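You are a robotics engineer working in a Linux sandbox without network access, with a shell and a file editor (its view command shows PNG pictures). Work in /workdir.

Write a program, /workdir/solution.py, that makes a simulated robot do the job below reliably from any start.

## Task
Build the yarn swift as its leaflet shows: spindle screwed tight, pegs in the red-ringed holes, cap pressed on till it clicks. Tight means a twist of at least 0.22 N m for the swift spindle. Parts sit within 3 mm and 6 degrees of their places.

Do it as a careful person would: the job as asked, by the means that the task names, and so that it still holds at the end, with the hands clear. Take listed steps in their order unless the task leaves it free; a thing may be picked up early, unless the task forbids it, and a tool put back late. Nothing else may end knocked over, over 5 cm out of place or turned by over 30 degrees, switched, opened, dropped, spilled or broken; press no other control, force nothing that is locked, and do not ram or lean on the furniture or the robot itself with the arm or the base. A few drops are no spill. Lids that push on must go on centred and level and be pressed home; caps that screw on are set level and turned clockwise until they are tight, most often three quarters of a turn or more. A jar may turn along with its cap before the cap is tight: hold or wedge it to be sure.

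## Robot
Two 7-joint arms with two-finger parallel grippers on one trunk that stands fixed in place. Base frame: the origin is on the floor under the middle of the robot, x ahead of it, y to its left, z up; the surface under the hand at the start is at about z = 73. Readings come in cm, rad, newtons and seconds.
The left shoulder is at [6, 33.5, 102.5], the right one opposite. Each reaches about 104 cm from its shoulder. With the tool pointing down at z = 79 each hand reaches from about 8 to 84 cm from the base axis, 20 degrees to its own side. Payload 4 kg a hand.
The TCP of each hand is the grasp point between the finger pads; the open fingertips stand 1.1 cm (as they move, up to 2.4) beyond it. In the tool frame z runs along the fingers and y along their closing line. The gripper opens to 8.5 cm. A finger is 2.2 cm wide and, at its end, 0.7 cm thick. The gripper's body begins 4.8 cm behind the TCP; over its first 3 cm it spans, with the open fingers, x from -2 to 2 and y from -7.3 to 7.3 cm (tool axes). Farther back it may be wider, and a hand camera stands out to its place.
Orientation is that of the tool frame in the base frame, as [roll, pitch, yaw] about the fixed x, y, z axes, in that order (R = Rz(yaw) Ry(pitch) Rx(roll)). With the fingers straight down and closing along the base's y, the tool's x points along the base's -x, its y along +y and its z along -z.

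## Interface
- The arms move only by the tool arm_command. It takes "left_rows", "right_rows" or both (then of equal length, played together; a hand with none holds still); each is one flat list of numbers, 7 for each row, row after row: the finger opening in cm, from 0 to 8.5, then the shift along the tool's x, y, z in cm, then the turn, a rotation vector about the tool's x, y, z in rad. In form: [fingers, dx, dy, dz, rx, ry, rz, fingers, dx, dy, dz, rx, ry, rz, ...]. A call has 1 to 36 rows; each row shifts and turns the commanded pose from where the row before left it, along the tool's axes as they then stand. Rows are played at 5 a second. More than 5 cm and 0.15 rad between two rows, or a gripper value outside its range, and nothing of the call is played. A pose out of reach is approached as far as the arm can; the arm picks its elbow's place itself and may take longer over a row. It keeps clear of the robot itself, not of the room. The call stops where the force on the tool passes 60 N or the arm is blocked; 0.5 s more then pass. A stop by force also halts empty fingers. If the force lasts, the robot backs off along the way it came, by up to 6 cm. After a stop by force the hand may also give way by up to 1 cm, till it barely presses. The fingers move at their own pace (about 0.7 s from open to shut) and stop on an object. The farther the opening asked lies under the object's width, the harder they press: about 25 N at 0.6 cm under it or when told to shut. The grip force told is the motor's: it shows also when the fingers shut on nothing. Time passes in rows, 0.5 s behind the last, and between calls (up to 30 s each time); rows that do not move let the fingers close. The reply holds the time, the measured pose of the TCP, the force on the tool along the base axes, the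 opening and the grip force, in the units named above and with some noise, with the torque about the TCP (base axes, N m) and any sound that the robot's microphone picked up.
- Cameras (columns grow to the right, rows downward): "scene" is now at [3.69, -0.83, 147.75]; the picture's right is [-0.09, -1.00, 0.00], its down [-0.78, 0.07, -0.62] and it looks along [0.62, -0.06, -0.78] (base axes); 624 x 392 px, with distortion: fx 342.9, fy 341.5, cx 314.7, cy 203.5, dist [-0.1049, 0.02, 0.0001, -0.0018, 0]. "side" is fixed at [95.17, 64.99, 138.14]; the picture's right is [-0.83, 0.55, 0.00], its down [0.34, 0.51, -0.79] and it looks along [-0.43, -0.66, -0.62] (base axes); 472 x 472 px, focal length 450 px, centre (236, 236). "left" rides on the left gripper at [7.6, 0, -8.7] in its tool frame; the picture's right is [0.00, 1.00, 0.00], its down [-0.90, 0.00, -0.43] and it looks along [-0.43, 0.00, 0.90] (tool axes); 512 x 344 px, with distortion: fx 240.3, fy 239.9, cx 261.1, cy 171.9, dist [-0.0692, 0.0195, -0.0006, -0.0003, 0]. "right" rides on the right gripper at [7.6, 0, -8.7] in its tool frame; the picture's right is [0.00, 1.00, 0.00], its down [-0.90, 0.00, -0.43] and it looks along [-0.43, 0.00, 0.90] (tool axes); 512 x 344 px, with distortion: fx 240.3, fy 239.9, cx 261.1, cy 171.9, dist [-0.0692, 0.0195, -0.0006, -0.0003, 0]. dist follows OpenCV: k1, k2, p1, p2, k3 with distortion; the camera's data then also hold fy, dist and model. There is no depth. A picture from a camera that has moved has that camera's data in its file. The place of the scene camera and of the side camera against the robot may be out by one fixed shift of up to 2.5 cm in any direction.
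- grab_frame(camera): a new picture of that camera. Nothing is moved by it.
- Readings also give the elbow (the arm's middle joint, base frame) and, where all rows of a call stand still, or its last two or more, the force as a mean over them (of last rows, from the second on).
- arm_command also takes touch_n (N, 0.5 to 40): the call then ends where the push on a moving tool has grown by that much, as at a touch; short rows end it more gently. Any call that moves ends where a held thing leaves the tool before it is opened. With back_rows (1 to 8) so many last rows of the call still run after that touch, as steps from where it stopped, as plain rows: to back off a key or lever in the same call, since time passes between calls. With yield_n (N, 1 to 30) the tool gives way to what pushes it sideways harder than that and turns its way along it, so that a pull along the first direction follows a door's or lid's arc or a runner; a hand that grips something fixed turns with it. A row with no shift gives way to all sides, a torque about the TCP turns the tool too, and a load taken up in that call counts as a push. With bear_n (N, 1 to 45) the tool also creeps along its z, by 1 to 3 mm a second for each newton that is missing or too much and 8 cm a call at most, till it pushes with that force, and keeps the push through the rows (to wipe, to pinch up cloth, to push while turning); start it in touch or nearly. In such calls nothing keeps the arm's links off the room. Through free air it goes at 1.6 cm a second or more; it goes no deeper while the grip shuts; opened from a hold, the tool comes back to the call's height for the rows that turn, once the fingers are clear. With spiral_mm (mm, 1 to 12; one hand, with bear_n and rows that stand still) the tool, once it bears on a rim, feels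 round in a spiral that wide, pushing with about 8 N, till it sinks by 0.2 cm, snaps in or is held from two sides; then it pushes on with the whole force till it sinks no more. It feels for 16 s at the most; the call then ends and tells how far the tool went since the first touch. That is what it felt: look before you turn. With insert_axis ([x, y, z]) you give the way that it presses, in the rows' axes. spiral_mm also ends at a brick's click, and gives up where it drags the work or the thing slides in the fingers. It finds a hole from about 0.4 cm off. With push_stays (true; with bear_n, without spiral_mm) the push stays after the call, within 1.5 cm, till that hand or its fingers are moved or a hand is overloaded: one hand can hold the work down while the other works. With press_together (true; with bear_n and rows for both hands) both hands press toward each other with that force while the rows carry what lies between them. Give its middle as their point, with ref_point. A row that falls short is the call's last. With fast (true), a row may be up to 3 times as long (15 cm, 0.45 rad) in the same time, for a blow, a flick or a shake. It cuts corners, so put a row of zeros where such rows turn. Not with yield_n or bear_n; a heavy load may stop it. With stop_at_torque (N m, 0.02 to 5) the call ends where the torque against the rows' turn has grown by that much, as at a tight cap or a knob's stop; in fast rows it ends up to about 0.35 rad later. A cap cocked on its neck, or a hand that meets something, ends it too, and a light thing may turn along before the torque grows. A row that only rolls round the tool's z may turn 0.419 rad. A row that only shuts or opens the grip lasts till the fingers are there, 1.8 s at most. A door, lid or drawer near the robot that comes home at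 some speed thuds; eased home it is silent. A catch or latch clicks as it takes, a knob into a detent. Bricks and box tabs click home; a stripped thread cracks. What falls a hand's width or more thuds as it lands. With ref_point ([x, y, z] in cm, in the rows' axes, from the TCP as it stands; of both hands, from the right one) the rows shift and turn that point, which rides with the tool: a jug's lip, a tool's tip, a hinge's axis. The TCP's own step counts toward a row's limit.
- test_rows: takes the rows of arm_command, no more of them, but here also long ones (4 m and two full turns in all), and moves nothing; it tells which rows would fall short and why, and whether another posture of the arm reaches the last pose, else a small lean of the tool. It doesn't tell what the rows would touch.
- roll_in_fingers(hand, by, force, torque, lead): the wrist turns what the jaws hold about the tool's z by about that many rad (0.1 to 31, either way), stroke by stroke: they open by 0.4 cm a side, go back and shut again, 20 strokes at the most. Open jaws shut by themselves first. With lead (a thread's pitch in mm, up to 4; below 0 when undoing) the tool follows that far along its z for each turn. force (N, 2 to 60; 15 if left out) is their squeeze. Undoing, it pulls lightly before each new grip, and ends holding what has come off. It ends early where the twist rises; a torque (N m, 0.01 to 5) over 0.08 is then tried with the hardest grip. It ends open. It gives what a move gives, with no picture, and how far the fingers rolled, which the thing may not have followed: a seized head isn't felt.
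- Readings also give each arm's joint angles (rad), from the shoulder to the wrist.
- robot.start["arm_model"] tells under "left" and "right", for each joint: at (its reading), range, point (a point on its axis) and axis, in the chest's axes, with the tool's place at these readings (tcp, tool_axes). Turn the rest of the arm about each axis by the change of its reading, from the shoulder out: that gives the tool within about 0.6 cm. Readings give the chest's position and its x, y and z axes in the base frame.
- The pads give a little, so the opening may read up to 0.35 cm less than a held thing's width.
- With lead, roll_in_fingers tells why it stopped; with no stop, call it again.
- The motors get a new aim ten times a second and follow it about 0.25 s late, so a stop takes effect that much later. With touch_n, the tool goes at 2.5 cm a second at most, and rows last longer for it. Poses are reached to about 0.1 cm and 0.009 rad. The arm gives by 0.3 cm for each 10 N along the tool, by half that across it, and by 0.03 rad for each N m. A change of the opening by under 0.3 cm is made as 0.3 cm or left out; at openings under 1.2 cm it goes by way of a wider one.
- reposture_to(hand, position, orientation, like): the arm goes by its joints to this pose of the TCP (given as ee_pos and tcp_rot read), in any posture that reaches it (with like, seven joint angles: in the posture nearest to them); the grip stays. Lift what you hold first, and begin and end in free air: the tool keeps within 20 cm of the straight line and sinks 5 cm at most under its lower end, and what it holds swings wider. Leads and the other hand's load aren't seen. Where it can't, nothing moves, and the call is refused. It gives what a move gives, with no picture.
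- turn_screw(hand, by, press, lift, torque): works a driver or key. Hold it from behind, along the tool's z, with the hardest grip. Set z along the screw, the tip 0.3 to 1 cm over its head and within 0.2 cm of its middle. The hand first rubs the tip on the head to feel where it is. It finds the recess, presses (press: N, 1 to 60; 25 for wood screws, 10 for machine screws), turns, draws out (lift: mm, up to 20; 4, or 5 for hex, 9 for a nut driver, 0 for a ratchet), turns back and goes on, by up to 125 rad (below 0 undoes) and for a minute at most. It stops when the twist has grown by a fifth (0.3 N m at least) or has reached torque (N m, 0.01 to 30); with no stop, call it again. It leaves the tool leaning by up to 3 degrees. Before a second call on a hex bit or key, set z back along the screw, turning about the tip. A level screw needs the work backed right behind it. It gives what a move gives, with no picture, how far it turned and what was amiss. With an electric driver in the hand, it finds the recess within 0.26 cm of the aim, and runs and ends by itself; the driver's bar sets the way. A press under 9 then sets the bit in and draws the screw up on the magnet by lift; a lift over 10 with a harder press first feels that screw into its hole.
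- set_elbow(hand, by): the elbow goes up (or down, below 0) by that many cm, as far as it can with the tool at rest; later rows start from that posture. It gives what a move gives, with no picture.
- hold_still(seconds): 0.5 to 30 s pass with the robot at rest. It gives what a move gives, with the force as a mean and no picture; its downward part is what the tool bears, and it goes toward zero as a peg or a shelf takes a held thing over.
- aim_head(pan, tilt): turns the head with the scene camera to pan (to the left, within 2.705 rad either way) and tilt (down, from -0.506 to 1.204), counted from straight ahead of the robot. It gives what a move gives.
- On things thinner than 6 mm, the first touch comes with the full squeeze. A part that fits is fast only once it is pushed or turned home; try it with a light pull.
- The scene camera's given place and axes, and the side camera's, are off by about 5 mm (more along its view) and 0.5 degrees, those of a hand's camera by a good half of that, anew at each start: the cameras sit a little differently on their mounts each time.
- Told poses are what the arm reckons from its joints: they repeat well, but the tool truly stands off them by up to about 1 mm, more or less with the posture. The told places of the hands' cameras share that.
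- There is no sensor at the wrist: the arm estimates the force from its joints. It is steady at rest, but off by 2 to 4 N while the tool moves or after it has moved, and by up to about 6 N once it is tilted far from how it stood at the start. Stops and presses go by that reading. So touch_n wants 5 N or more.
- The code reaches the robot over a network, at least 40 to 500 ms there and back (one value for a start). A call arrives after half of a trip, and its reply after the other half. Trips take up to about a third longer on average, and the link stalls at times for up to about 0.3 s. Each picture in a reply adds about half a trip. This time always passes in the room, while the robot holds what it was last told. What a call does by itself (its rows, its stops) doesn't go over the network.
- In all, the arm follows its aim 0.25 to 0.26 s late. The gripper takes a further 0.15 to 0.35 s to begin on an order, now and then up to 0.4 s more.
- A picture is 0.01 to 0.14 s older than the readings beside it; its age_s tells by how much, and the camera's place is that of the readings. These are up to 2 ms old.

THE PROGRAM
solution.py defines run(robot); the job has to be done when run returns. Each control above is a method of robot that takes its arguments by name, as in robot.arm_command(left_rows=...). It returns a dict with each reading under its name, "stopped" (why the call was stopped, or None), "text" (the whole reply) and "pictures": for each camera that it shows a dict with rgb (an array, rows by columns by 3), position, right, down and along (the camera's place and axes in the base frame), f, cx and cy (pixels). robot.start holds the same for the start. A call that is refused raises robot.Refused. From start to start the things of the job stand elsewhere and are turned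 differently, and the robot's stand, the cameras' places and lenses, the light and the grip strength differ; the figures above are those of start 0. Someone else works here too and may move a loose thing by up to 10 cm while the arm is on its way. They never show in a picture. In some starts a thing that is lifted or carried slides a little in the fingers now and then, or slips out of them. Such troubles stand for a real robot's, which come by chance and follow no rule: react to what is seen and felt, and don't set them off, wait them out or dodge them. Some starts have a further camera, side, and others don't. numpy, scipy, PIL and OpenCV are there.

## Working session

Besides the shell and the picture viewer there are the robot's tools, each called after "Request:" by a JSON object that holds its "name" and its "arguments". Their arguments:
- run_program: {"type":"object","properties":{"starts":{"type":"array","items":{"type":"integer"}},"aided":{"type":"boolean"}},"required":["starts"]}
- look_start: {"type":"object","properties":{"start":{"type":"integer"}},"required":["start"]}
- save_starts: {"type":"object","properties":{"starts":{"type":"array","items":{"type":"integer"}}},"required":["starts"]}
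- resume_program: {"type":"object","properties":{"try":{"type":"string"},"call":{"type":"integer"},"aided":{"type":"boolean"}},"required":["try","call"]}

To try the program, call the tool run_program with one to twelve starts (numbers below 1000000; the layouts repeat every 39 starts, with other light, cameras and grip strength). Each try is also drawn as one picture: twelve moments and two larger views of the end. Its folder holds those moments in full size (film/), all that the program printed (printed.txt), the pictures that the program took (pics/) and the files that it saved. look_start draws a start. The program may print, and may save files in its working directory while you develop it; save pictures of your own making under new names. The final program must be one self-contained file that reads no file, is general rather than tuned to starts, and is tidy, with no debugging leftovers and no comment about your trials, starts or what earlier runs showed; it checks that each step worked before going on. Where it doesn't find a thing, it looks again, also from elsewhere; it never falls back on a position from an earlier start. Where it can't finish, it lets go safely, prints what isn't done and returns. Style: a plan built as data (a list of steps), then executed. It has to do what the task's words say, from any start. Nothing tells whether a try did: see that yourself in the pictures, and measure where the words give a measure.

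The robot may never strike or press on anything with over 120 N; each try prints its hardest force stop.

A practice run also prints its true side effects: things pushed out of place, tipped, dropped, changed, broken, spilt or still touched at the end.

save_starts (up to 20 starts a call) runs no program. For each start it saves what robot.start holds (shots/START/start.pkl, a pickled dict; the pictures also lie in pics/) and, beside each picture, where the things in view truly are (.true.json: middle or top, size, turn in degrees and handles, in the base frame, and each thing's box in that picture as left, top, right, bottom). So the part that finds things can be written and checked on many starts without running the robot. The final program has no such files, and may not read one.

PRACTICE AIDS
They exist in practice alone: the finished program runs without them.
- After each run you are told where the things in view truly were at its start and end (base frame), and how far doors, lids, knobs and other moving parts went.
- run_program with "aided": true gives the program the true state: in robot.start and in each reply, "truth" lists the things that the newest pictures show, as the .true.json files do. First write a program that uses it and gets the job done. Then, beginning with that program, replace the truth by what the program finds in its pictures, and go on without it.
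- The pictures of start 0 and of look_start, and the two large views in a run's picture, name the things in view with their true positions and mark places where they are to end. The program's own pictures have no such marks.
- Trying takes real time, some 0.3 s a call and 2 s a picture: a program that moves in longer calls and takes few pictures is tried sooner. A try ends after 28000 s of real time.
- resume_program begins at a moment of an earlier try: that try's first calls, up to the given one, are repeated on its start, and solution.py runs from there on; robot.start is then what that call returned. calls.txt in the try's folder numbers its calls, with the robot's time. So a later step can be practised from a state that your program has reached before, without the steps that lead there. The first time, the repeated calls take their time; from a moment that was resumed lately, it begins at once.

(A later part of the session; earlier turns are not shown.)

View /tmp/a.png

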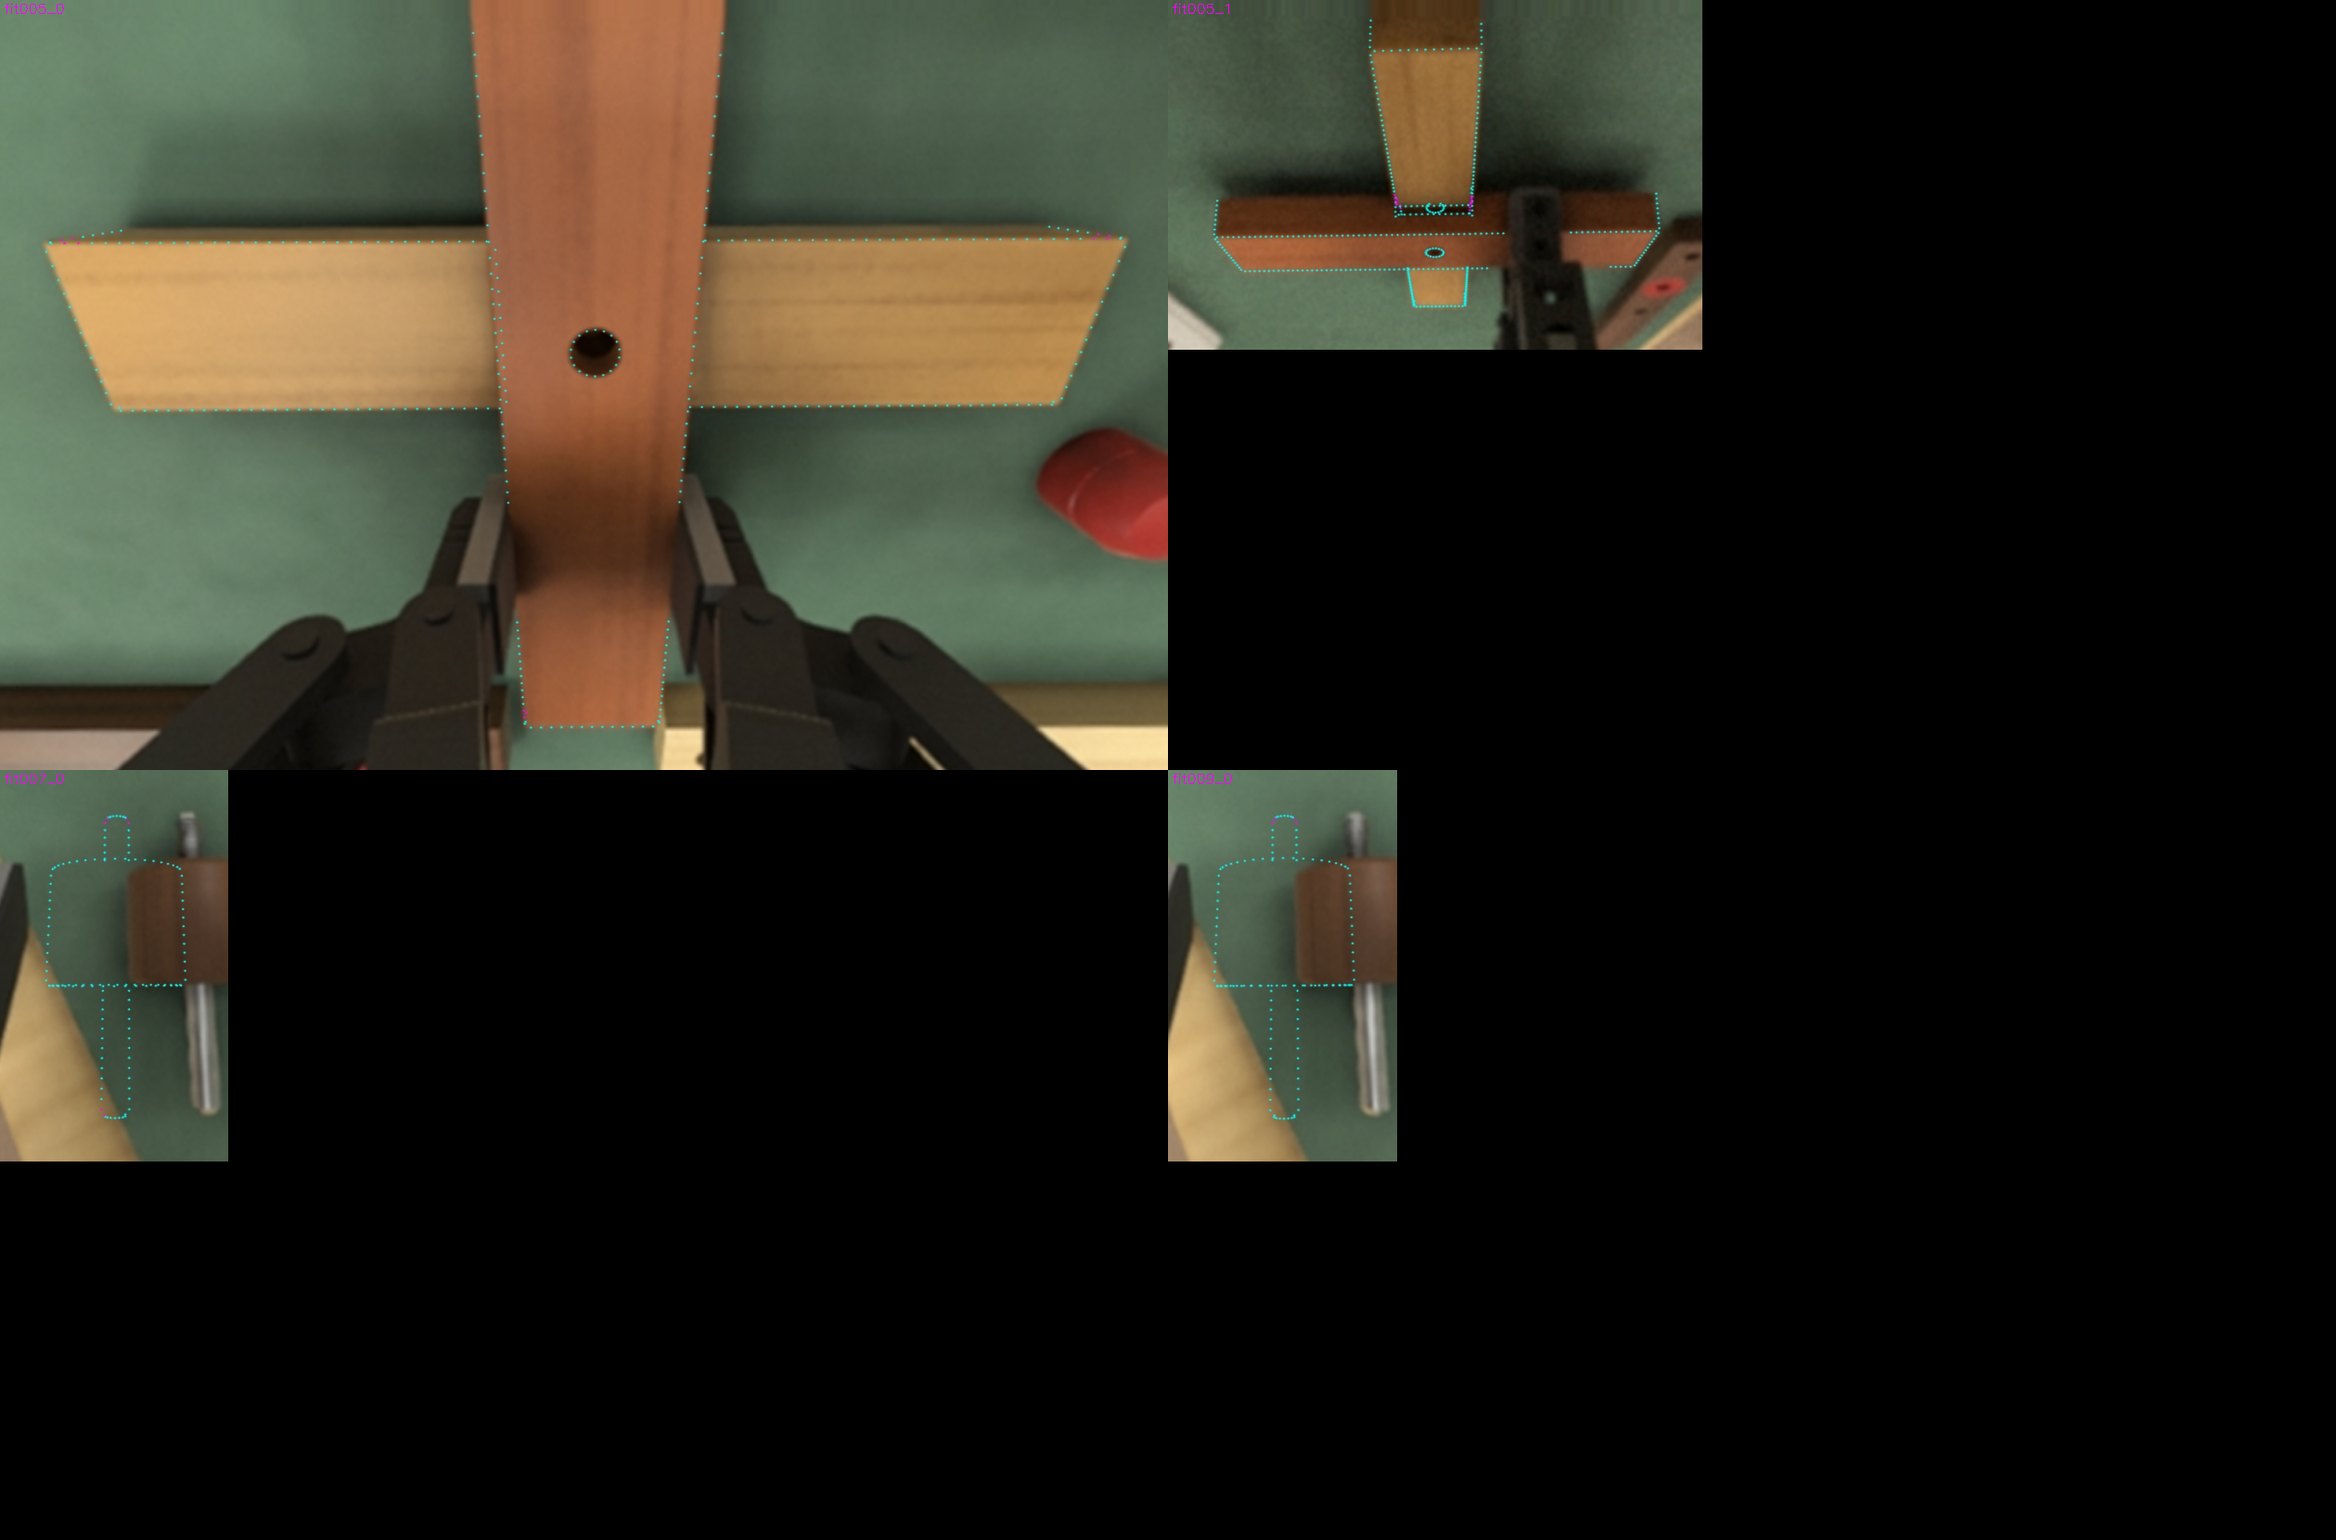

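```bash
cd /workdir; ls src dev runs; wc -l src/*.py dev/*.py; cat src/a_geometry.py src/b_kit.py
```

```text
dev:
build.py
cam.py
lib.py
mont.py
x1.py
z_dev.py

runs:
003_start0
004_start0
005_start0
005_start1
005_start10
005_start12
005_start14
005_start18
005_start22
005_start23
005_start3
005_start30
005_start38
005_start4
006_start0
007_start0
008_start0
008_start1

src:
a_geometry.py
b_kit.py
c_vision.py
d_finding.py
e_arm.py
f_planning.py
g_cell.py
  208 src/a_geometry.py
  116 src/b_kit.py
  185 src/c_vision.py
  181 src/d_finding.py
  185 src/e_arm.py
  213 src/f_planning.py
  224 src/g_cell.py
    8 dev/build.py
   34 dev/cam.py
   37 dev/lib.py
   15 dev/mont.py
   49 dev/x1.py
   96 dev/z_dev.py
 1551 total
"""Builds the yarn swift of the leaflet with two arms and their hand cameras.

Lengths are in cm and poses are 4 x 4 matrices in the robot's base frame. Parts are
found by their colour, measured by fitting their edges, and measured again in the
fingers before they are mated. PLAN, at the end of the file, lists the steps.
"""
from collections import namedtuple
from functools import lru_cache
from itertools import islice

import cv2
import numpy as np
from scipy.spatial import ConvexHull, cKDTree
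from scipy.spatial.transform import Rotation

X, Y, Z = np.eye(3)
DEG = np.pi / 180


class Setback(Exception):
    """Something did not go as expected; the step looks again and starts over."""


# ---------------------------------------------------------------- poses

def shift(offset):
    pose = np.eye(4)
    pose[:3, 3] = offset
    return pose


def turn(vector):
    pose = np.eye(4)
    pose[:3, :3] = Rotation.from_rotvec(np.asarray(vector, float)).as_matrix()
    return pose


def flat(x, y, z, yaw=0.0):
    return shift([x, y, z]) @ turn(Z * yaw)


def twist(six):
    return shift(six[:3]) @ turn(six[3:])


def inverse(pose):
    return np.linalg.inv(pose)


def carry(pose, points):
    return np.asarray(points) @ pose[:3, :3].T + pose[:3, 3]


def carry_each(poses, points):
    return points @ np.swapaxes(poses[..., :3, :3], -1, -2) + poses[..., None, :3, 3]


def raised(pose, by):
    return shift(Z * by) @ pose


def place_of(pose):
    return pose[:3, 3]


def yaw_of(pose):
    return np.arctan2(pose[1, 0], pose[0, 0])


def rotation_vector(matrix):
    return Rotation.from_matrix(matrix[..., :3, :3]).as_rotvec()


def wrap(angle, period=2 * np.pi):
    return (angle + period / 2) % period - period / 2


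def length(vectors):
    return np.linalg.norm(vectors, axis=-1)


def unit(vectors):
    return vectors / np.maximum(length(vectors), 1e-9)[..., None]


def circle(radius, z=0.0, count=24, x=0.0):
    angles = np.arange(count) * 2 * np.pi / count
    return np.c_[x + radius * np.cos(angles), radius * np.sin(angles), np.full(count, z)]


def lattice(*axes):
    return np.stack(np.meshgrid(*axes, indexing="ij"), -1).reshape(-1, len(axes))


# ---------------------------------------------------------------- shapes

class Solid:
    """A convex body, given by its corners."""

    def __init__(self, corners):
        self.corners = np.asarray(corners, float)
        self.hull = ConvexHull(self.corners)
        self.planes = np.unique(self.hull.equations.round(4), axis=0)
        self.low, self.high = self.corners.min(0), self.corners.max(0)

    def distance(self, points):
        return (points @ self.planes[:, :3].T + self.planes[:, 3]).max(-1)

    def hides(self, eye, points, shrink):
        """Which of the points the body covers, seen from the eye."""
        near = self.planes[:, :3] @ eye + self.planes[:, 3] + shrink
        far = points @ self.planes[:, :3].T + self.planes[:, 3] + shrink
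        cut = near / np.where(np.abs(near - far) < 1e-9, 1e-9, near - far)
        enter = np.where(near > 0, np.where(far > 0, 2, cut), 0).max(1)
        leave = np.where((near <= 0) & (far > 0), cut, 1).min(1)
        return enter < leave

    def skin(self, spacing):
        """Points spread over the surface."""
        points = []
        for a, b, c in self.corners[self.hull.simplices]:
            n = int(max(length(b - a), length(c - a), length(c - b)) / spacing * 2) + 1
            u, v = lattice(range(n + 1), range(n + 1)).T / n
            points.append((a + u[:, None] * (b - a) + v[:, None] * (c - a))[u + v <= 1.001])
        points = np.vstack(points)
        _, first = np.unique(np.round(points / spacing), axis=0, return_index=True)
        return np.vstack([self.corners, points[first]])


def box(xs, ys, zs):
    return Solid(lattice(xs, ys, zs))


def rod(*rings, count=12):
    """A turned body through (radius, height) rings."""
    return Solid(np.vstack([circle(r, z, count) for r, z in rings]))


def line(a, b, weight=1.0):
    """Samples of a straight edge: point, tangent and weight in each row."""
    a, b = np.asarray(a, float), np.asarray(b, float)
    count = max(2, int(length(b - a) / 0.25))
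    inset = min(0.15 / length(b - a), 0.35)
    points = a + np.linspace(inset, 1 - inset, count)[:, None] * (b - a)
    return np.c_[points, np.tile(unit(b - a), (count, 1)), np.full(count, weight)]


def hoop(radius, z, x=0.0, weight=1.0):
    points = circle(radius, z, int(12 + radius * 16), x)
    return np.c_[points, unit(np.cross(Z, points - [x, 0, z])), np.full(len(points), weight)]


def outline(corners, weight=1.0):
    return np.vstack([line(a, b, weight) for a, b in zip(corners, np.roll(corners, -1, 0))])


class Shape:
    """What a thing fills (solids), which edges it shows, and its turned profiles."""

    def __init__(self, solids, edges=(), profiles=()):
        self.solids = solids
        self.edges = np.vstack([np.empty((0, 7)), *edges])
        self.low = np.min([s.low for s in solids], 0)
        self.high = np.max([s.high for s in solids], 0)
        flanks = [line([r0, 0, z0], [r1, 0, z1]) for profile in profiles
                  for (r0, z0), (r1, z1) in zip(profile, profile[1:])]
        self.flanks = np.vstack([np.empty((0, 7)), *flanks])

    @lru_cache(None)
    def skin(self, spacing=0.9):
        return np.vstack([solid.skin(spacing) for solid in self.solids])

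    def distance(self, points, reach=4.0):
        result = np.full(len(points), reach)
        for solid in self.solids:
            near = ((points > solid.low - reach) & (points < solid.high + reach)).all(1)
            if near.any():
                result[near] = np.minimum(result[near], solid.distance(points[near]))
        return result

    def contours(self, eye):
        """The fixed edges, and the flanks' outlines as they are seen from the eye."""
        r, _, z, dr, _, dz, weight = self.flanks.T
        cosine = (r + dr * (eye[2] - z) / dz) / max(np.hypot(eye[0], eye[1]), 1e-6)
        seen = np.abs(cosine) < 0.9
        rows = [self.edges]
        for side in (1, -1):
            angle = np.arctan2(eye[1], eye[0]) + side * np.arccos(np.clip(cosine, -1, 1))
            c, s = np.cos(angle), np.sin(angle)
            rows.append(np.c_[r * c, r * s, z, dr * c, dr * s, dz, weight][seen])
        return np.vstack(rows)


class Thing:
    def __init__(self, kind, shape, pose):
        self.kind, self.shape, self.pose = kind, shape, pose

    def at(self, pose):
        return Thing(self.kind, self.shape, pose)

    def distance(self, points):
        return self.shape.distance(carry(inverse(self.pose), points))

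    def hides(self, eye, points, shrink=0.04):
        back = inverse(self.pose)
        eye, points = carry(back, eye), carry(back, points)
        return np.any([solid.hides(eye, points, shrink) for solid in self.shape.solids], 0)


# ---------------------------------------------------------------- the kit
# Bars lie along their x with the origin in the middle of the underside. Turned parts
# stand along their z with the origin on the face that they rest on when fitted.

BORE = 0.425
FOOT_HEIGHT, ARM_HEIGHT, WASHER_HEIGHT, CAP_HEIGHT = 2.0, 1.6, 0.4, 2.6
KNOB_RADIUS, KNOB_HEIGHT, STUD, PIN, PIN_RADIUS = 2.1, 3.4, 1.8, 3.4, 0.39
TENON, PEG_HEIGHT, RING_AT = 1.6, 8.0, 14.0
SURFACE_GUESS, BOARD_THICKNESS = 73.0, 0.9


def bar(span, width, height, notch_up, holes=()):
    """A bar with a half-lap notch and a bore in its middle."""
    x, y, notch, middle = span / 2, width / 2, width / 2 + 0.04, height / 2
    back, face = (0, height) if notch_up else (height, 0)
    solids = [box((-x, -notch), (-y, y), (0, height)), box((notch, x), (-y, y), (0, height)),
              box((-notch - 0.2, notch + 0.2), (-y, y), (back, middle))]
    side = [(-x, back), (x, back), (x, face), (notch, face), (notch, middle),
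            (-notch, middle), (-notch, face), (-x, face)]
    edges = [outline([(a, s * y, z) for a, z in side], 0.5) for s in (1, -1)]
    edges += [line((a, -y, z), (a, y, z)) for a, z in side]
    edges.append(hoop(BORE, middle if notch_up else height, weight=2.0))
    for a in (s * hole for hole in holes for s in (1, -1)):
        edges.append(hoop(1.25 if abs(a) == RING_AT else BORE, height, a, 2.0))
    edges = np.vstack(edges)
    return Shape(solids, [edges[edges[:, 2] > 0.1]])


def turned(profiles, hoops):
    solids = [rod(a, b) for profile in profiles for a, b in zip(profile, profile[1:])]
    return Shape(solids, [hoop(*ring) for ring in hoops], profiles)


PEG_PROFILE = [(0.9, 0), (0.88, 0.8), (0.62, 2.6), (0.6, 3.8), (0.85, 6.0), (0.88, 7.0), (0.6, 8.0)]
SHAPES = {
    "foot": bar(20, 3.4, FOOT_HEIGHT, True),
    "cross bar": bar(20, 3.4, FOOT_HEIGHT, False),
    "dark arm": bar(39, 3.0, ARM_HEIGHT, True, (10, RING_AT, 18)),
    "pale arm": bar(39, 3.0, ARM_HEIGHT, False, (10, RING_AT, 18)),
    "washer": turned([[(2.0, 0), (2.0, WASHER_HEIGHT)]],
                     [(2.0, WASHER_HEIGHT), (2.0, 0), (0.45, WASHER_HEIGHT, 0, 2.0)]),
    "spindle": turned([[(PIN_RADIUS, -STUD), (PIN_RADIUS, 0)],
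                       [(KNOB_RADIUS - 0.03, 0), (KNOB_RADIUS - 0.03, KNOB_HEIGHT)],
                       [(PIN_RADIUS, KNOB_HEIGHT), (PIN_RADIUS, KNOB_HEIGHT + PIN)]],
                      [(KNOB_RADIUS - 0.05, 0), (KNOB_RADIUS - 0.05, KNOB_HEIGHT),
                       (0.3, -STUD), (0.3, KNOB_HEIGHT + PIN)]),
    "peg": turned([[(PIN_RADIUS, -TENON), (PIN_RADIUS, 0)], PEG_PROFILE],
                  [(0.9, 0), (0.3, -TENON)]),
    "cap": turned([[(1.3, 0), (1.3, 1.9), (1.0, CAP_HEIGHT)]],
                  [(1.3, 0), (1.0, CAP_HEIGHT), (BORE, 0, 0, 2.0)]),
}
# Radius and middle height of the body that a turned part lies on.
BODIES = {"spindle": (2.05, KNOB_HEIGHT / 2), "peg": (0.9, PEG_HEIGHT / 2), "cap": (1.3, CAP_HEIGHT / 2)}

# The work board has its origin in the middle of its top, with x pointing away from the robot.
BOARD_HALF = np.array([29.0, 43.0])
PEG_SOCKETS = lattice((-9.0, -1.0), (-25.0, -34.0))
SPINDLE_SOCKET, WASHER_POST = np.array([-4.0, 35.0]), np.array([-14.0, 35.0])
SOCKET_HEIGHT, POST_HEIGHT = 1.8, 0.8


def block(x, y, half, height):
    return box((x - half, x + half), (y - half, y + half), (0, height))


def board_shape():
    corners = np.c_[BOARD_HALF * [(1, 1), (-1, 1), (-1, -1), (1, -1)], np.zeros(4)]
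    solids = [block(*at, 1.25, SOCKET_HEIGHT) for at in PEG_SOCKETS]
    solids += [block(*SPINDLE_SOCKET, 1.2, 2.0), block(*WASHER_POST, 1.0, POST_HEIGHT)]
    return Shape(solids, [outline(corners)[::4]])


SHAPES["board"] = board_shape()
SHAPES["leaflet"] = Shape([Solid([(x, y, z) for x, z in ((-9.8, 0), (9.7, 0), (4.4, 26.6), (3.0, 26.6))
                                  for y in (-21, 21)])])
LEAFLET_AT = np.array([19.0, 0, 0])


# ---------------------------------------------------------------- the hand

FULL_OPENING = 8.5
CAMERA = np.array([[0, -0.9028, -0.4301, 7.6], [1, 0, 0, 0], [0, -0.4301, 0.9028, -8.65], [0, 0, 0, 1]])


def fingertip(opening):
    """How far the fingertips stand beyond the TCP."""
    return np.sqrt(5.7 ** 2 - (opening / 2 - 0.55) ** 2) - 3.24


@lru_cache(None)
def finger_shape(opening):
    y, tip = opening / 2, fingertip(opening)
    solids = []
    for s in (1, -1):
        solids.append(box((-1.1, 1.1), (s * y, s * (y + 0.75)), (tip - 3.75, tip)))
        solids.append(box((-0.8, 0.8), (s * (y + 0.7), s * (y + 1.4)), (tip - 4, tip - 0.6)))
        solids.append(box((-1.4, 1.4), (s * y, s * (y + 3)), (tip - 5.4, tip - 3.75)))
        elbow = -6.0 - 0.35 * opening
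        solids.append(Solid([(x, s * a, z) for x in (-1.95, 1.95) for a, z in (
            (y + 0.1, tip - 4), (y + 3, tip - 4.2), (6.5, elbow + 0.8), (6.2, elbow - 0.8), (0.8, -8))]))
    return Shape(solids)


PAD_EDGES = [((-1.1, 4.24, -2.5), (-1.1, 4.24, 0.5)), ((-0.6, 4.25, 1.07), (0.6, 4.25, 1.07)),
             ((1.0, 4.3, 0.81), (1.0, 4.9, 0.81)), ((1.1, 4.37, -2.5), (1.1, 4.37, 0.4)),
             ((1.1, 4.4, -2.7), (1.1, 4.9, -2.7)), ((1.1, 4.88, -2.5), (1.1, 4.88, 0.4))]
OPEN_PADS = Shape([box((-1, 1), (-1, 1), (-20, -18))],
                  [line(np.multiply(a, (1, s, 1)), np.multiply(b, (1, s, 1)), 3.0)
                   for a, b in PAD_EDGES for s in (1, -1)])
PALM = Shape([box((-2, 2), (-3.8, 3.8), (-9.5, -4.6)),
              rod((3.9, -9.5), (3.9, -22), (4.7, -27), (4.7, -35)),
              box((-5.6, -2.7), (-1.6, 1.6), (-11.8, -7.8)),
              box((3.5, 9.8), (-1.5, 1.5), (-12.2, -7.9)),
              box((3.5, 8), (-4.8, 4.8), (-15.8, -13.6))])
```

```bash
cd /workdir; cat src/c_vision.py src/d_finding.py
```

```text
# ---------------------------------------------------------------- pictures

class View:
    """A hand camera's picture, freed of its distortion, and where it was taken."""

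    def __init__(self, picture, opening, mount):
        lens = np.array([[picture["f"], 0, picture["cx"]],
                         [0, picture.get("fy", picture["f"]), picture["cy"]], [0, 0, 1.0]])
        height, width = picture["rgb"].shape[:2]
        self.lens = lens + [[0, 0, 20], [0, 0, 12], [0, 0, 0]]
        u, v = cv2.initUndistortRectifyMap(lens, np.array(picture.get("dist", np.zeros(5)), float),
                                           None, self.lens, (width + 40, height + 24), cv2.CV_32FC1)
        self.image = cv2.remap(picture["rgb"].astype(np.float32), u, v, cv2.INTER_CUBIC,
                               borderMode=cv2.BORDER_REPLICATE)
        self.smooth = cv2.GaussianBlur(self.image, (0, 0), 0.6)
        self.inside = (u > 1) & (u < width - 2) & (v > 1) & (v < height - 2)
        told = shift(picture["position"])
        told[:3, :3] = Rotation.from_matrix(
            np.array([picture["right"], picture["down"], picture["along"]]).T).as_matrix()
        self.tool = told @ inverse(CAMERA)
        self.mount = mount
        self.opening = opening

    @property
    def camera(self):
        return self.tool @ self.mount

    def project(self, points, camera=None):
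        """Pixels and depths of points of the base frame."""
        local = carry(inverse(self.camera if camera is None else camera), points) @ self.lens.T
        return local[..., :2] / np.maximum(local[..., 2:], 0.5), local[..., 2]

    def hand(self):
        return [Thing("fingers", finger_shape(round(self.opening, 1)), self.tool)]

    def shadow(self, things, margin):
        """The pixels that the things cover, widened by a margin."""
        mask = np.zeros(self.inside.shape, np.uint8)
        for thing in things:
            for solid in thing.shape.solids:
                pixels, depth = self.project(carry(thing.pose, solid.corners))
                if (depth > 0.5).sum() > 2:
                    corners = pixels[depth > 0.5].clip(-4000, 4000).round().astype(np.int32)
                    cv2.fillConvexPoly(mask, cv2.convexHull(corners), 1)
        return cv2.dilate(mask, np.ones((2 * margin + 1,) * 2, np.uint8)) > 0


def sample(image, pixels):
    pixels = pixels.astype(np.float32)
    return cv2.remap(image, pixels[..., 0], pixels[..., 1], cv2.INTER_LINEAR)


# ---------------------------------------------------------------- fitting edges

Edges = namedtuple("Edges", "points normals weights pixels offsets strengths")


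def visible_edges(view, thing, blockers):
    """The thing's edge samples that show clearly in the view: points, pixels, normals, weights."""
    eye = place_of(view.camera)
    rows = thing.shape.contours(carry(inverse(thing.pose), eye))
    points = carry(thing.pose, rows[:, :3])
    pixels, depth = view.project(points)
    ahead, _ = view.project(carry(thing.pose, rows[:, :3] + 0.05 * rows[:, 3:6]))
    normals = unit(ahead - pixels)[:, ::-1] * [1, -1]
    keep = (depth > 3) & (length(ahead - pixels) > 0.012 * view.lens[0, 0] / np.maximum(depth, 1))
    keep &= sample(view.inside.astype(np.float32), pixels[None])[0] > 0.99
    keep[keep] = ~thing.hides(eye, points[keep], 0.06)
    for other in blockers:
        keep[keep] = ~other.hides(eye, points[keep], -0.12 if other.kind == "fingers" else 0.06)
    rows, points, pixels, normals = rows[keep], points[keep], pixels[keep], normals[keep]
    weights = rows[:, 6].copy()
    a, b = cKDTree(pixels).query_pairs(3.5, output_type="ndarray").T
    gap = np.abs(((pixels[a] - pixels[b]) * normals[a]).sum(1))
    crowded = (np.abs((normals[a] * normals[b]).sum(1)) > 0.97) & (gap > 0.6) & (gap < 2.6)
    weights[np.r_[a[crowded], b[crowded]]] *= 0.15
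    return rows[:, :3], pixels, normals, weights


def seek_edges(view, thing, blockers, reach):
    """Looks across each visible edge of the thing for the steps in the picture."""
    points, pixels, normals, weights = visible_edges(view, thing, blockers)
    if len(points) < 4:
        return None
    steps = np.arange(-reach - 1.5, reach + 1.6, 0.5)
    across = pixels[:, None] + steps[:, None] * normals[:, None]
    along = normals[:, None, ::-1] * [0.7, -0.7]
    colours = sum(sample(view.smooth, across + k * along) for k in (-1, 0, 1)) / 3
    slope = length(colours[:, 4:] - colours[:, :-4]) / 2
    before, peak, after = slope[:, :-2], slope[:, 1:-1], slope[:, 2:]
    bend = np.minimum(before - 2 * peak + after, -1e-6)
    offsets = steps[3:-3] + 0.25 * (before - after) / bend
    strength = np.where((peak > before) & (peak >= after), np.clip((peak - 2.5) / 10, 0, 1), 0)
    strength *= np.sqrt(peak / np.maximum(peak.max(1, keepdims=True), 1e-6))
    best = np.argsort(-strength, 1)[:, :3 + reach // 4]
    return Edges(points, normals, weights, pixels, np.take_along_axis(offsets, best, 1),
                 np.take_along_axis(strength, best, 1))


def match(edges, slid, slack):
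    """For samples slid along their normals: the miss to the likeliest step, and its support."""
    misses = edges.offsets - slid[..., None]
    support = edges.strengths / (1 + (misses / slack) ** 2) ** 2
    best = support.argmax(-1)[..., None]
    return np.take_along_axis(misses, best, -1)[..., 0], np.take_along_axis(support, best, -1)[..., 0]


# A sight is one thing in one view. Each of its links names an unknown twist, given in a
# frame, that moves the thing (sign 1) or the camera (sign -1).
Sight = namedtuple("Sight", "view thing blockers links")
Link = namedtuple("Link", "unknown frame sign")


def moved(sight, values):
    """A sight's thing as it stands against its view, with the unknown twists applied."""
    pose = sight.thing.pose
    for link in sight.links:
        motion = twist(values[link.unknown])
        pose = link.frame @ (motion if link.sign > 0 else inverse(motion)) @ inverse(link.frame) @ pose
    return sight.thing.at(pose)


def sliding(sight, edges, values):
    """How far the twists have slid each sample along its normal, and how fast they do so."""
    view = sight.view
    points = carry(moved(sight, values).pose, edges.points)
    pixels, depth = view.project(points)
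    rate = edges.normals @ view.lens[:2]
    rate[:, 2] -= (edges.normals * pixels).sum(1)
    rate = rate / depth[:, None] @ view.camera[:3, :3].T
    jacobian = np.zeros((len(points), len(values), 6))
    for link in sight.links:
        parts = rate, np.cross(points - place_of(link.frame), rate)
        jacobian[:, link.unknown] = link.sign * np.hstack([part @ link.frame[:3, :3] for part in parts])
    return ((pixels - edges.pixels) * edges.normals).sum(1), jacobian.reshape(len(points), -1)


def scan(sights, spreads, reach):
    """Of many twists drawn within the spreads, those under which most edge is borne out."""
    spreads, random = np.array(spreads, float), np.random.default_rng(0)
    best, found = np.zeros_like(spreads), []
    for sight in sights:
        edges = seek_edges(sight.view, sight.thing, sight.blockers, reach)
        if edges is not None:
            found.append((edges, sliding(sight, edges, best)[1]))
    for scale, slack in ((1.0, 3.5), (0.4, 2.5), (0.15, 2.0)):
        trials = best + scale * spreads * random.normal(size=(400,) + spreads.shape)
        trials[0] = best
        total = -0.3 * ((trials / np.maximum(spreads, 1e-6)) ** 2).sum((1, 2))
        for edges, jacobian in found:
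            total += match(edges, trials.reshape(400, -1) @ jacobian.T, slack)[1] @ edges.weights
        best = trials[total.argmax()]
    return best


def adjust(sights, spreads, reaches):
    """Finds the twists, with the given prior spreads, that lay the edges on the pictures.

    Edges are sought within each of the reaches in turn, in pixels. Returns the twists,
    and for each sight the amount of edge that is borne out and the amount that should show.
    """
    prior = 1 / np.maximum(np.ravel(spreads), 1e-5) ** 2
    values = np.zeros((len(spreads), 6))
    for reach in reaches:
        if reach > 6:
            values = scan(sights, spreads, reach)
            continue
        found = [seek_edges(s.view, moved(s, values), s.blockers, reach) for s in sights]
        for slack in (reach * 0.6, reach * 0.45, reach * 0.3):
            normal, pull = np.diag(prior), -prior * values.ravel()
            for sight, edges in zip(sights, found):
                if edges is not None:
                    slid, jacobian = sliding(sight, edges, values)
                    miss, support = match(edges, slid, slack)
                    weighted = jacobian.T * (support * edges.weights / max(slack, 1.0))
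                    normal += weighted @ jacobian
                    pull += weighted @ miss
            values += np.linalg.solve(normal, pull).reshape(-1, 6)
    scores = np.zeros((len(sights), 2))
    for score, sight, edges in zip(scores, sights, found):
        if edges is not None:
            support = match(edges, sliding(sight, edges, values)[0], 1.5)[1]
            score[:] = support @ edges.weights, edges.weights.sum()
    return values, scores


# ---------------------------------------------------------------- finding things by colour

# Mean and spread of log(red / green), log(blue / green) and log(green), against the board's.
TINTS = {
    "board": ((0, 0, -0.1), (0.08, 0.08, 0.6)),
    "foot": ((0.46, -0.29, 0.2), (0.07, 0.07, 0.25)),
    "cross bar": ((0.67, -0.23, -0.05), (0.08, 0.1, 0.25)),
    "dark arm": ((0.47, -0.01, -0.25), (0.08, 0.08, 0.3)),
    "pale arm": ((0.3, -0.09, 0.48), (0.1, 0.07, 0.16)),
    "washer": ((0.2, 0.15, 0.62), (0.08, 0.08, 0.22)),
    "spindle": ((0.5, -0.08, -0.45), (0.09, 0.1, 0.45)),
    "peg": ((0.71, -0.32, -0.35), (0.09, 0.11, 0.4)),
    "cap": ((1.13, 0.09, -0.5), (0.18, 0.12, 0.45)),
}
# Length, width and height of the patch of its colour that a lying part shows from above.
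PATCHES = {
    "foot": (20, 3.4, 2.0), "cross bar": (20, 3.4, 2.0), "dark arm": (39, 3.0, 1.6),
    "pale arm": (39, 3.0, 1.6), "washer": (3.4, 3.4, 0.8), "spindle": (3.4, 3.4, 2.1),
    "peg": (8.0, 1.4, 0.9), "cap": (2.4, 2.4, 1.3),
}
BARS = ("dark arm", "pale arm", "cross bar", "foot")
MAP_STEP = 0.5
MAP = np.stack(np.meshgrid(np.arange(5, 115, MAP_STEP), np.arange(-80, 80, MAP_STEP), indexing="ij"), -1)


def likeness(view, kind):
    """For each pixel, how like the colour of that kind of thing it is, from 0 to 1."""
    red, green, blue = np.moveaxis(np.log(np.maximum(view.smooth, 0) + 8), -1, 0)
    tints = np.stack([red - green, blue - green, green], -1)
    board = (tints[..., 0] < -0.04) & (tints[..., 1] < -0.05) & (view.smooth[..., 1] > 35)
    if board.mean() < 0.02:
        return np.zeros_like(red)
    mean, spread = np.float32(TINTS[kind])
    return np.exp(-0.5 * (((tints - np.median(tints[board], 0) - mean) / spread) ** 2).sum(-1))


def colour_at(points, kind, views, covers):
    """How like the kind's colour the points look, and how well they are seen."""
    total, weight = np.zeros((2,) + points.shape[:-1], np.float32)
    for view in views:
        pixels, depth = view.project(points)
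        free = view.inside & ~view.shadow(view.hand() + covers, 2)
        seen = sample(free.astype(np.float32), pixels) * (depth > 3) * (30 / np.maximum(depth, 15)) ** 2
        total += seen * sample(likeness(view, kind), pixels)
        weight += seen
    return total / np.maximum(weight, 1e-6), np.minimum(weight * 5, 1)


def patches(kind, size, height, yaws, views, covers, count=2):
    """The places (x, y, yaw) where a rectangle of the kind's colour shows best."""
    like, seen = colour_at(np.dstack([MAP, np.full(MAP.shape[:2], height)]), kind, views, covers)
    like = like * seen + 0.2 * (1 - seen)
    half = np.array(size) / 2
    span = np.arange(-int(length(half + 3) / MAP_STEP), int(length(half + 3) / MAP_STEP) + 1) * MAP_STEP
    x, y = np.meshgrid(span, span, indexing="ij")
    scores = []
    for yaw in yaws:
        c, s = np.cos(yaw), np.sin(yaw)
        out = np.maximum(np.abs(c * x + s * y) - half[0], np.abs(c * y - s * x) - half[1])
        inner, rim = np.clip(0.5 - out / MAP_STEP, 0, 1), (out > 0.9) & (out < 2.4)
        scores.append(cv2.filter2D(like, -1, inner / inner.sum() - 0.7 * rim / rim.sum()))
    best, turns, found = np.max(scores, 0), np.argmax(scores, 0), []
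    while len(found) < count and best.max() > (0.15 if not found else 0.7 * found[0][0]):
        cell = np.unravel_index(best.argmax(), best.shape)
        found.append((best[cell], (*MAP[cell], yaws[turns[cell]])))
        best[length(MAP - MAP[cell]) < 3] = 0
    return [place for _, place in found]


def lying(kind, x, y, z, yaw):
    """The pose of a turned part on its side, with the middle of its body over x, y."""
    radius, middle = BODIES[kind]
    return flat(x, y, z + radius, yaw) @ turn(Y * np.pi / 2) @ shift(-Z * middle)


def ways_to_rest(kind, x, y, z, yaw):
    """The poses in which a part may rest, given where its colour shows."""
    upright = flat(x, y, z, yaw)
    if kind in BARS:
        return [upright]
    if kind == "washer":
        return [upright, shift(Z * POST_HEIGHT) @ upright]
    if kind == "peg":
        return [lying(kind, x, y, z, yaw + a) for a in (0, np.pi)]
    on_side = [lying(kind, x, y, z, a) for a in np.arange(0, 360, 20) * DEG]
    if kind == "spindle":
        return on_side + [shift(Z * 2.0) @ upright]
    return on_side + [upright, upright @ shift(Z * CAP_HEIGHT) @ turn(X * np.pi)]


def middle_of(thing):
    return carry(thing.pose, (thing.shape.low + thing.shape.high) / 2)


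def refit(thing, views, others, spread, reaches):
    """The thing fitted to the views, with the share and the amount of edge that bear it out."""
    links = [Link(0, shift(middle_of(thing)), 1)]
    sights = [Sight(view, thing, view.hand() + others, links) for view in views]
    values, scores = adjust(sights, [spread], reaches)
    amount, expected = scores.sum(0)
    return moved(sights[0], values), amount / max(expected, 1.0), amount


def best_fit(candidates, views, others):
    """The candidate whose edges the views bear out best, fitted to them; None if none is."""
    spread = (0.6, 0.6, 0, 0, 0, 0.15)

    def ranked(things, reaches):
        fits = [refit(thing, views, others, spread, reaches) for thing in things]
        return sorted(fits, key=lambda fit: -fit[2] * fit[1] ** 2)

    if len(candidates) > 4:
        candidates = [fit[0] for fit in ranked(candidates, (5,))[:4]]
    fits = ranked(candidates, (12, 4, 3, 2))
    return fits[0][0] if fits and fits[0][1] > 0.3 and fits[0][2] > 15 else None


def on_board(board, points, margin=0.0):
    local = carry(inverse(board.pose), points)
    return (np.abs(local[..., :2]) < BOARD_HALF - margin).all(-1)


def find_board(views, top):
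    """The green board, as the rectangle of its size that holds the most green."""
    like, seen = colour_at(np.dstack([MAP, np.full(MAP.shape[:2], top)]), "board", views, [])
    green = cv2.morphologyEx((like * seen > 0.4).astype(np.uint8), cv2.MORPH_OPEN, np.ones((3, 3)))
    if green.sum() * MAP_STEP ** 2 < 1500:
        return None
    places = patches("board", 2 * BOARD_HALF, top, np.arange(-15, 16, 1.5) * DEG, views, [], 1)
    candidates = [Thing("board", SHAPES["board"], flat(x, y, top, yaw)) for x, y, yaw in places]
    return best_fit(candidates, views, [])


def find(kind, views, board, others):
    """A loose part of that kind that is none of the others; None if it does not show."""
    top = board.pose[2, 3]
    span, width, height = PATCHES[kind]
    yaws = np.arange(0, 180, 120 / span if span > width else 180) * DEG
    poses = []
    for x, y, yaw in patches(kind, (span, width), top + height, yaws, views, others):
        z = top if on_board(board, [x, y, top]) else top - BOARD_THICKNESS
        poses += ways_to_rest(kind, x, y, z, yaw)
    if kind == "peg":
        sockets = [board.pose @ shift([x, y, SOCKET_HEIGHT]) for x, y in PEG_SOCKETS]
        for pose in sockets:
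            shaft = carry(pose, np.outer(np.arange(1, 7.5, 0.5), Z))[None]
            like, seen = colour_at(shaft, kind, views, [t for t in others if t.kind != "peg"])
            if (like * seen).mean() > 0.3 and all(t.distance(shaft[0]).min() > 0 for t in others):
                return best_fit([Thing(kind, SHAPES[kind], pose)], views, others + [board])
    return best_fit([Thing(kind, SHAPES[kind], pose) for pose in poses], views, others + [board])


def rough_mount(views):
    """Where the camera sits on the hand, by the open finger pads in its views."""
    sights = [Sight(view, Thing("pads", OPEN_PADS, view.tool), [], [Link(0, view.camera, -1)])
              for view in views]
    values, _ = adjust(sights, [(0.3, 0.3, 0.4, 0, 0, 0.005)], (20, 4, 3, 2))
    return views[0].mount @ twist(values[0])


def calibrate(views_by_hand, bars, others):
    """How each camera sits on its hand, from the bars and the open finger pads in its views.

    Returns the mounts, and the height by which the bars truly lie above where they were found.
    """
    spreads = [(0.15,) * 3 + (0.006,) * 3] * 2 + [(0, 0, 0.15, 0, 0, 0)]
    spreads += [(1, 1, 0.02, 0.001, 0.001, 0.05)] * len(bars)
    sights = []
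    for hand, views in enumerate(views_by_hand):
        for view in views:
            mount = Link(hand, view.camera, -1)
            links = [Link(2, np.eye(4), 1), Link(len(spreads), view.tool, -1), mount]
            spreads.append((0.04,) * 3 + (0.001,) * 3)
            sights.append(Sight(view, Thing("pads", OPEN_PADS, view.tool), [], [mount]))
            for n, thing in enumerate(bars):
                blockers = view.hand() + others + [b for b in bars if b is not thing]
                sights.append(Sight(view, thing, blockers, [Link(3 + n, thing.pose, 1)] + links))
    values, _ = adjust(sights, spreads, (5, 4, 3, 2, 2))
    return [views[0].mount @ twist(value) for views, value in zip(views_by_hand, values)], values[2, 2]
```

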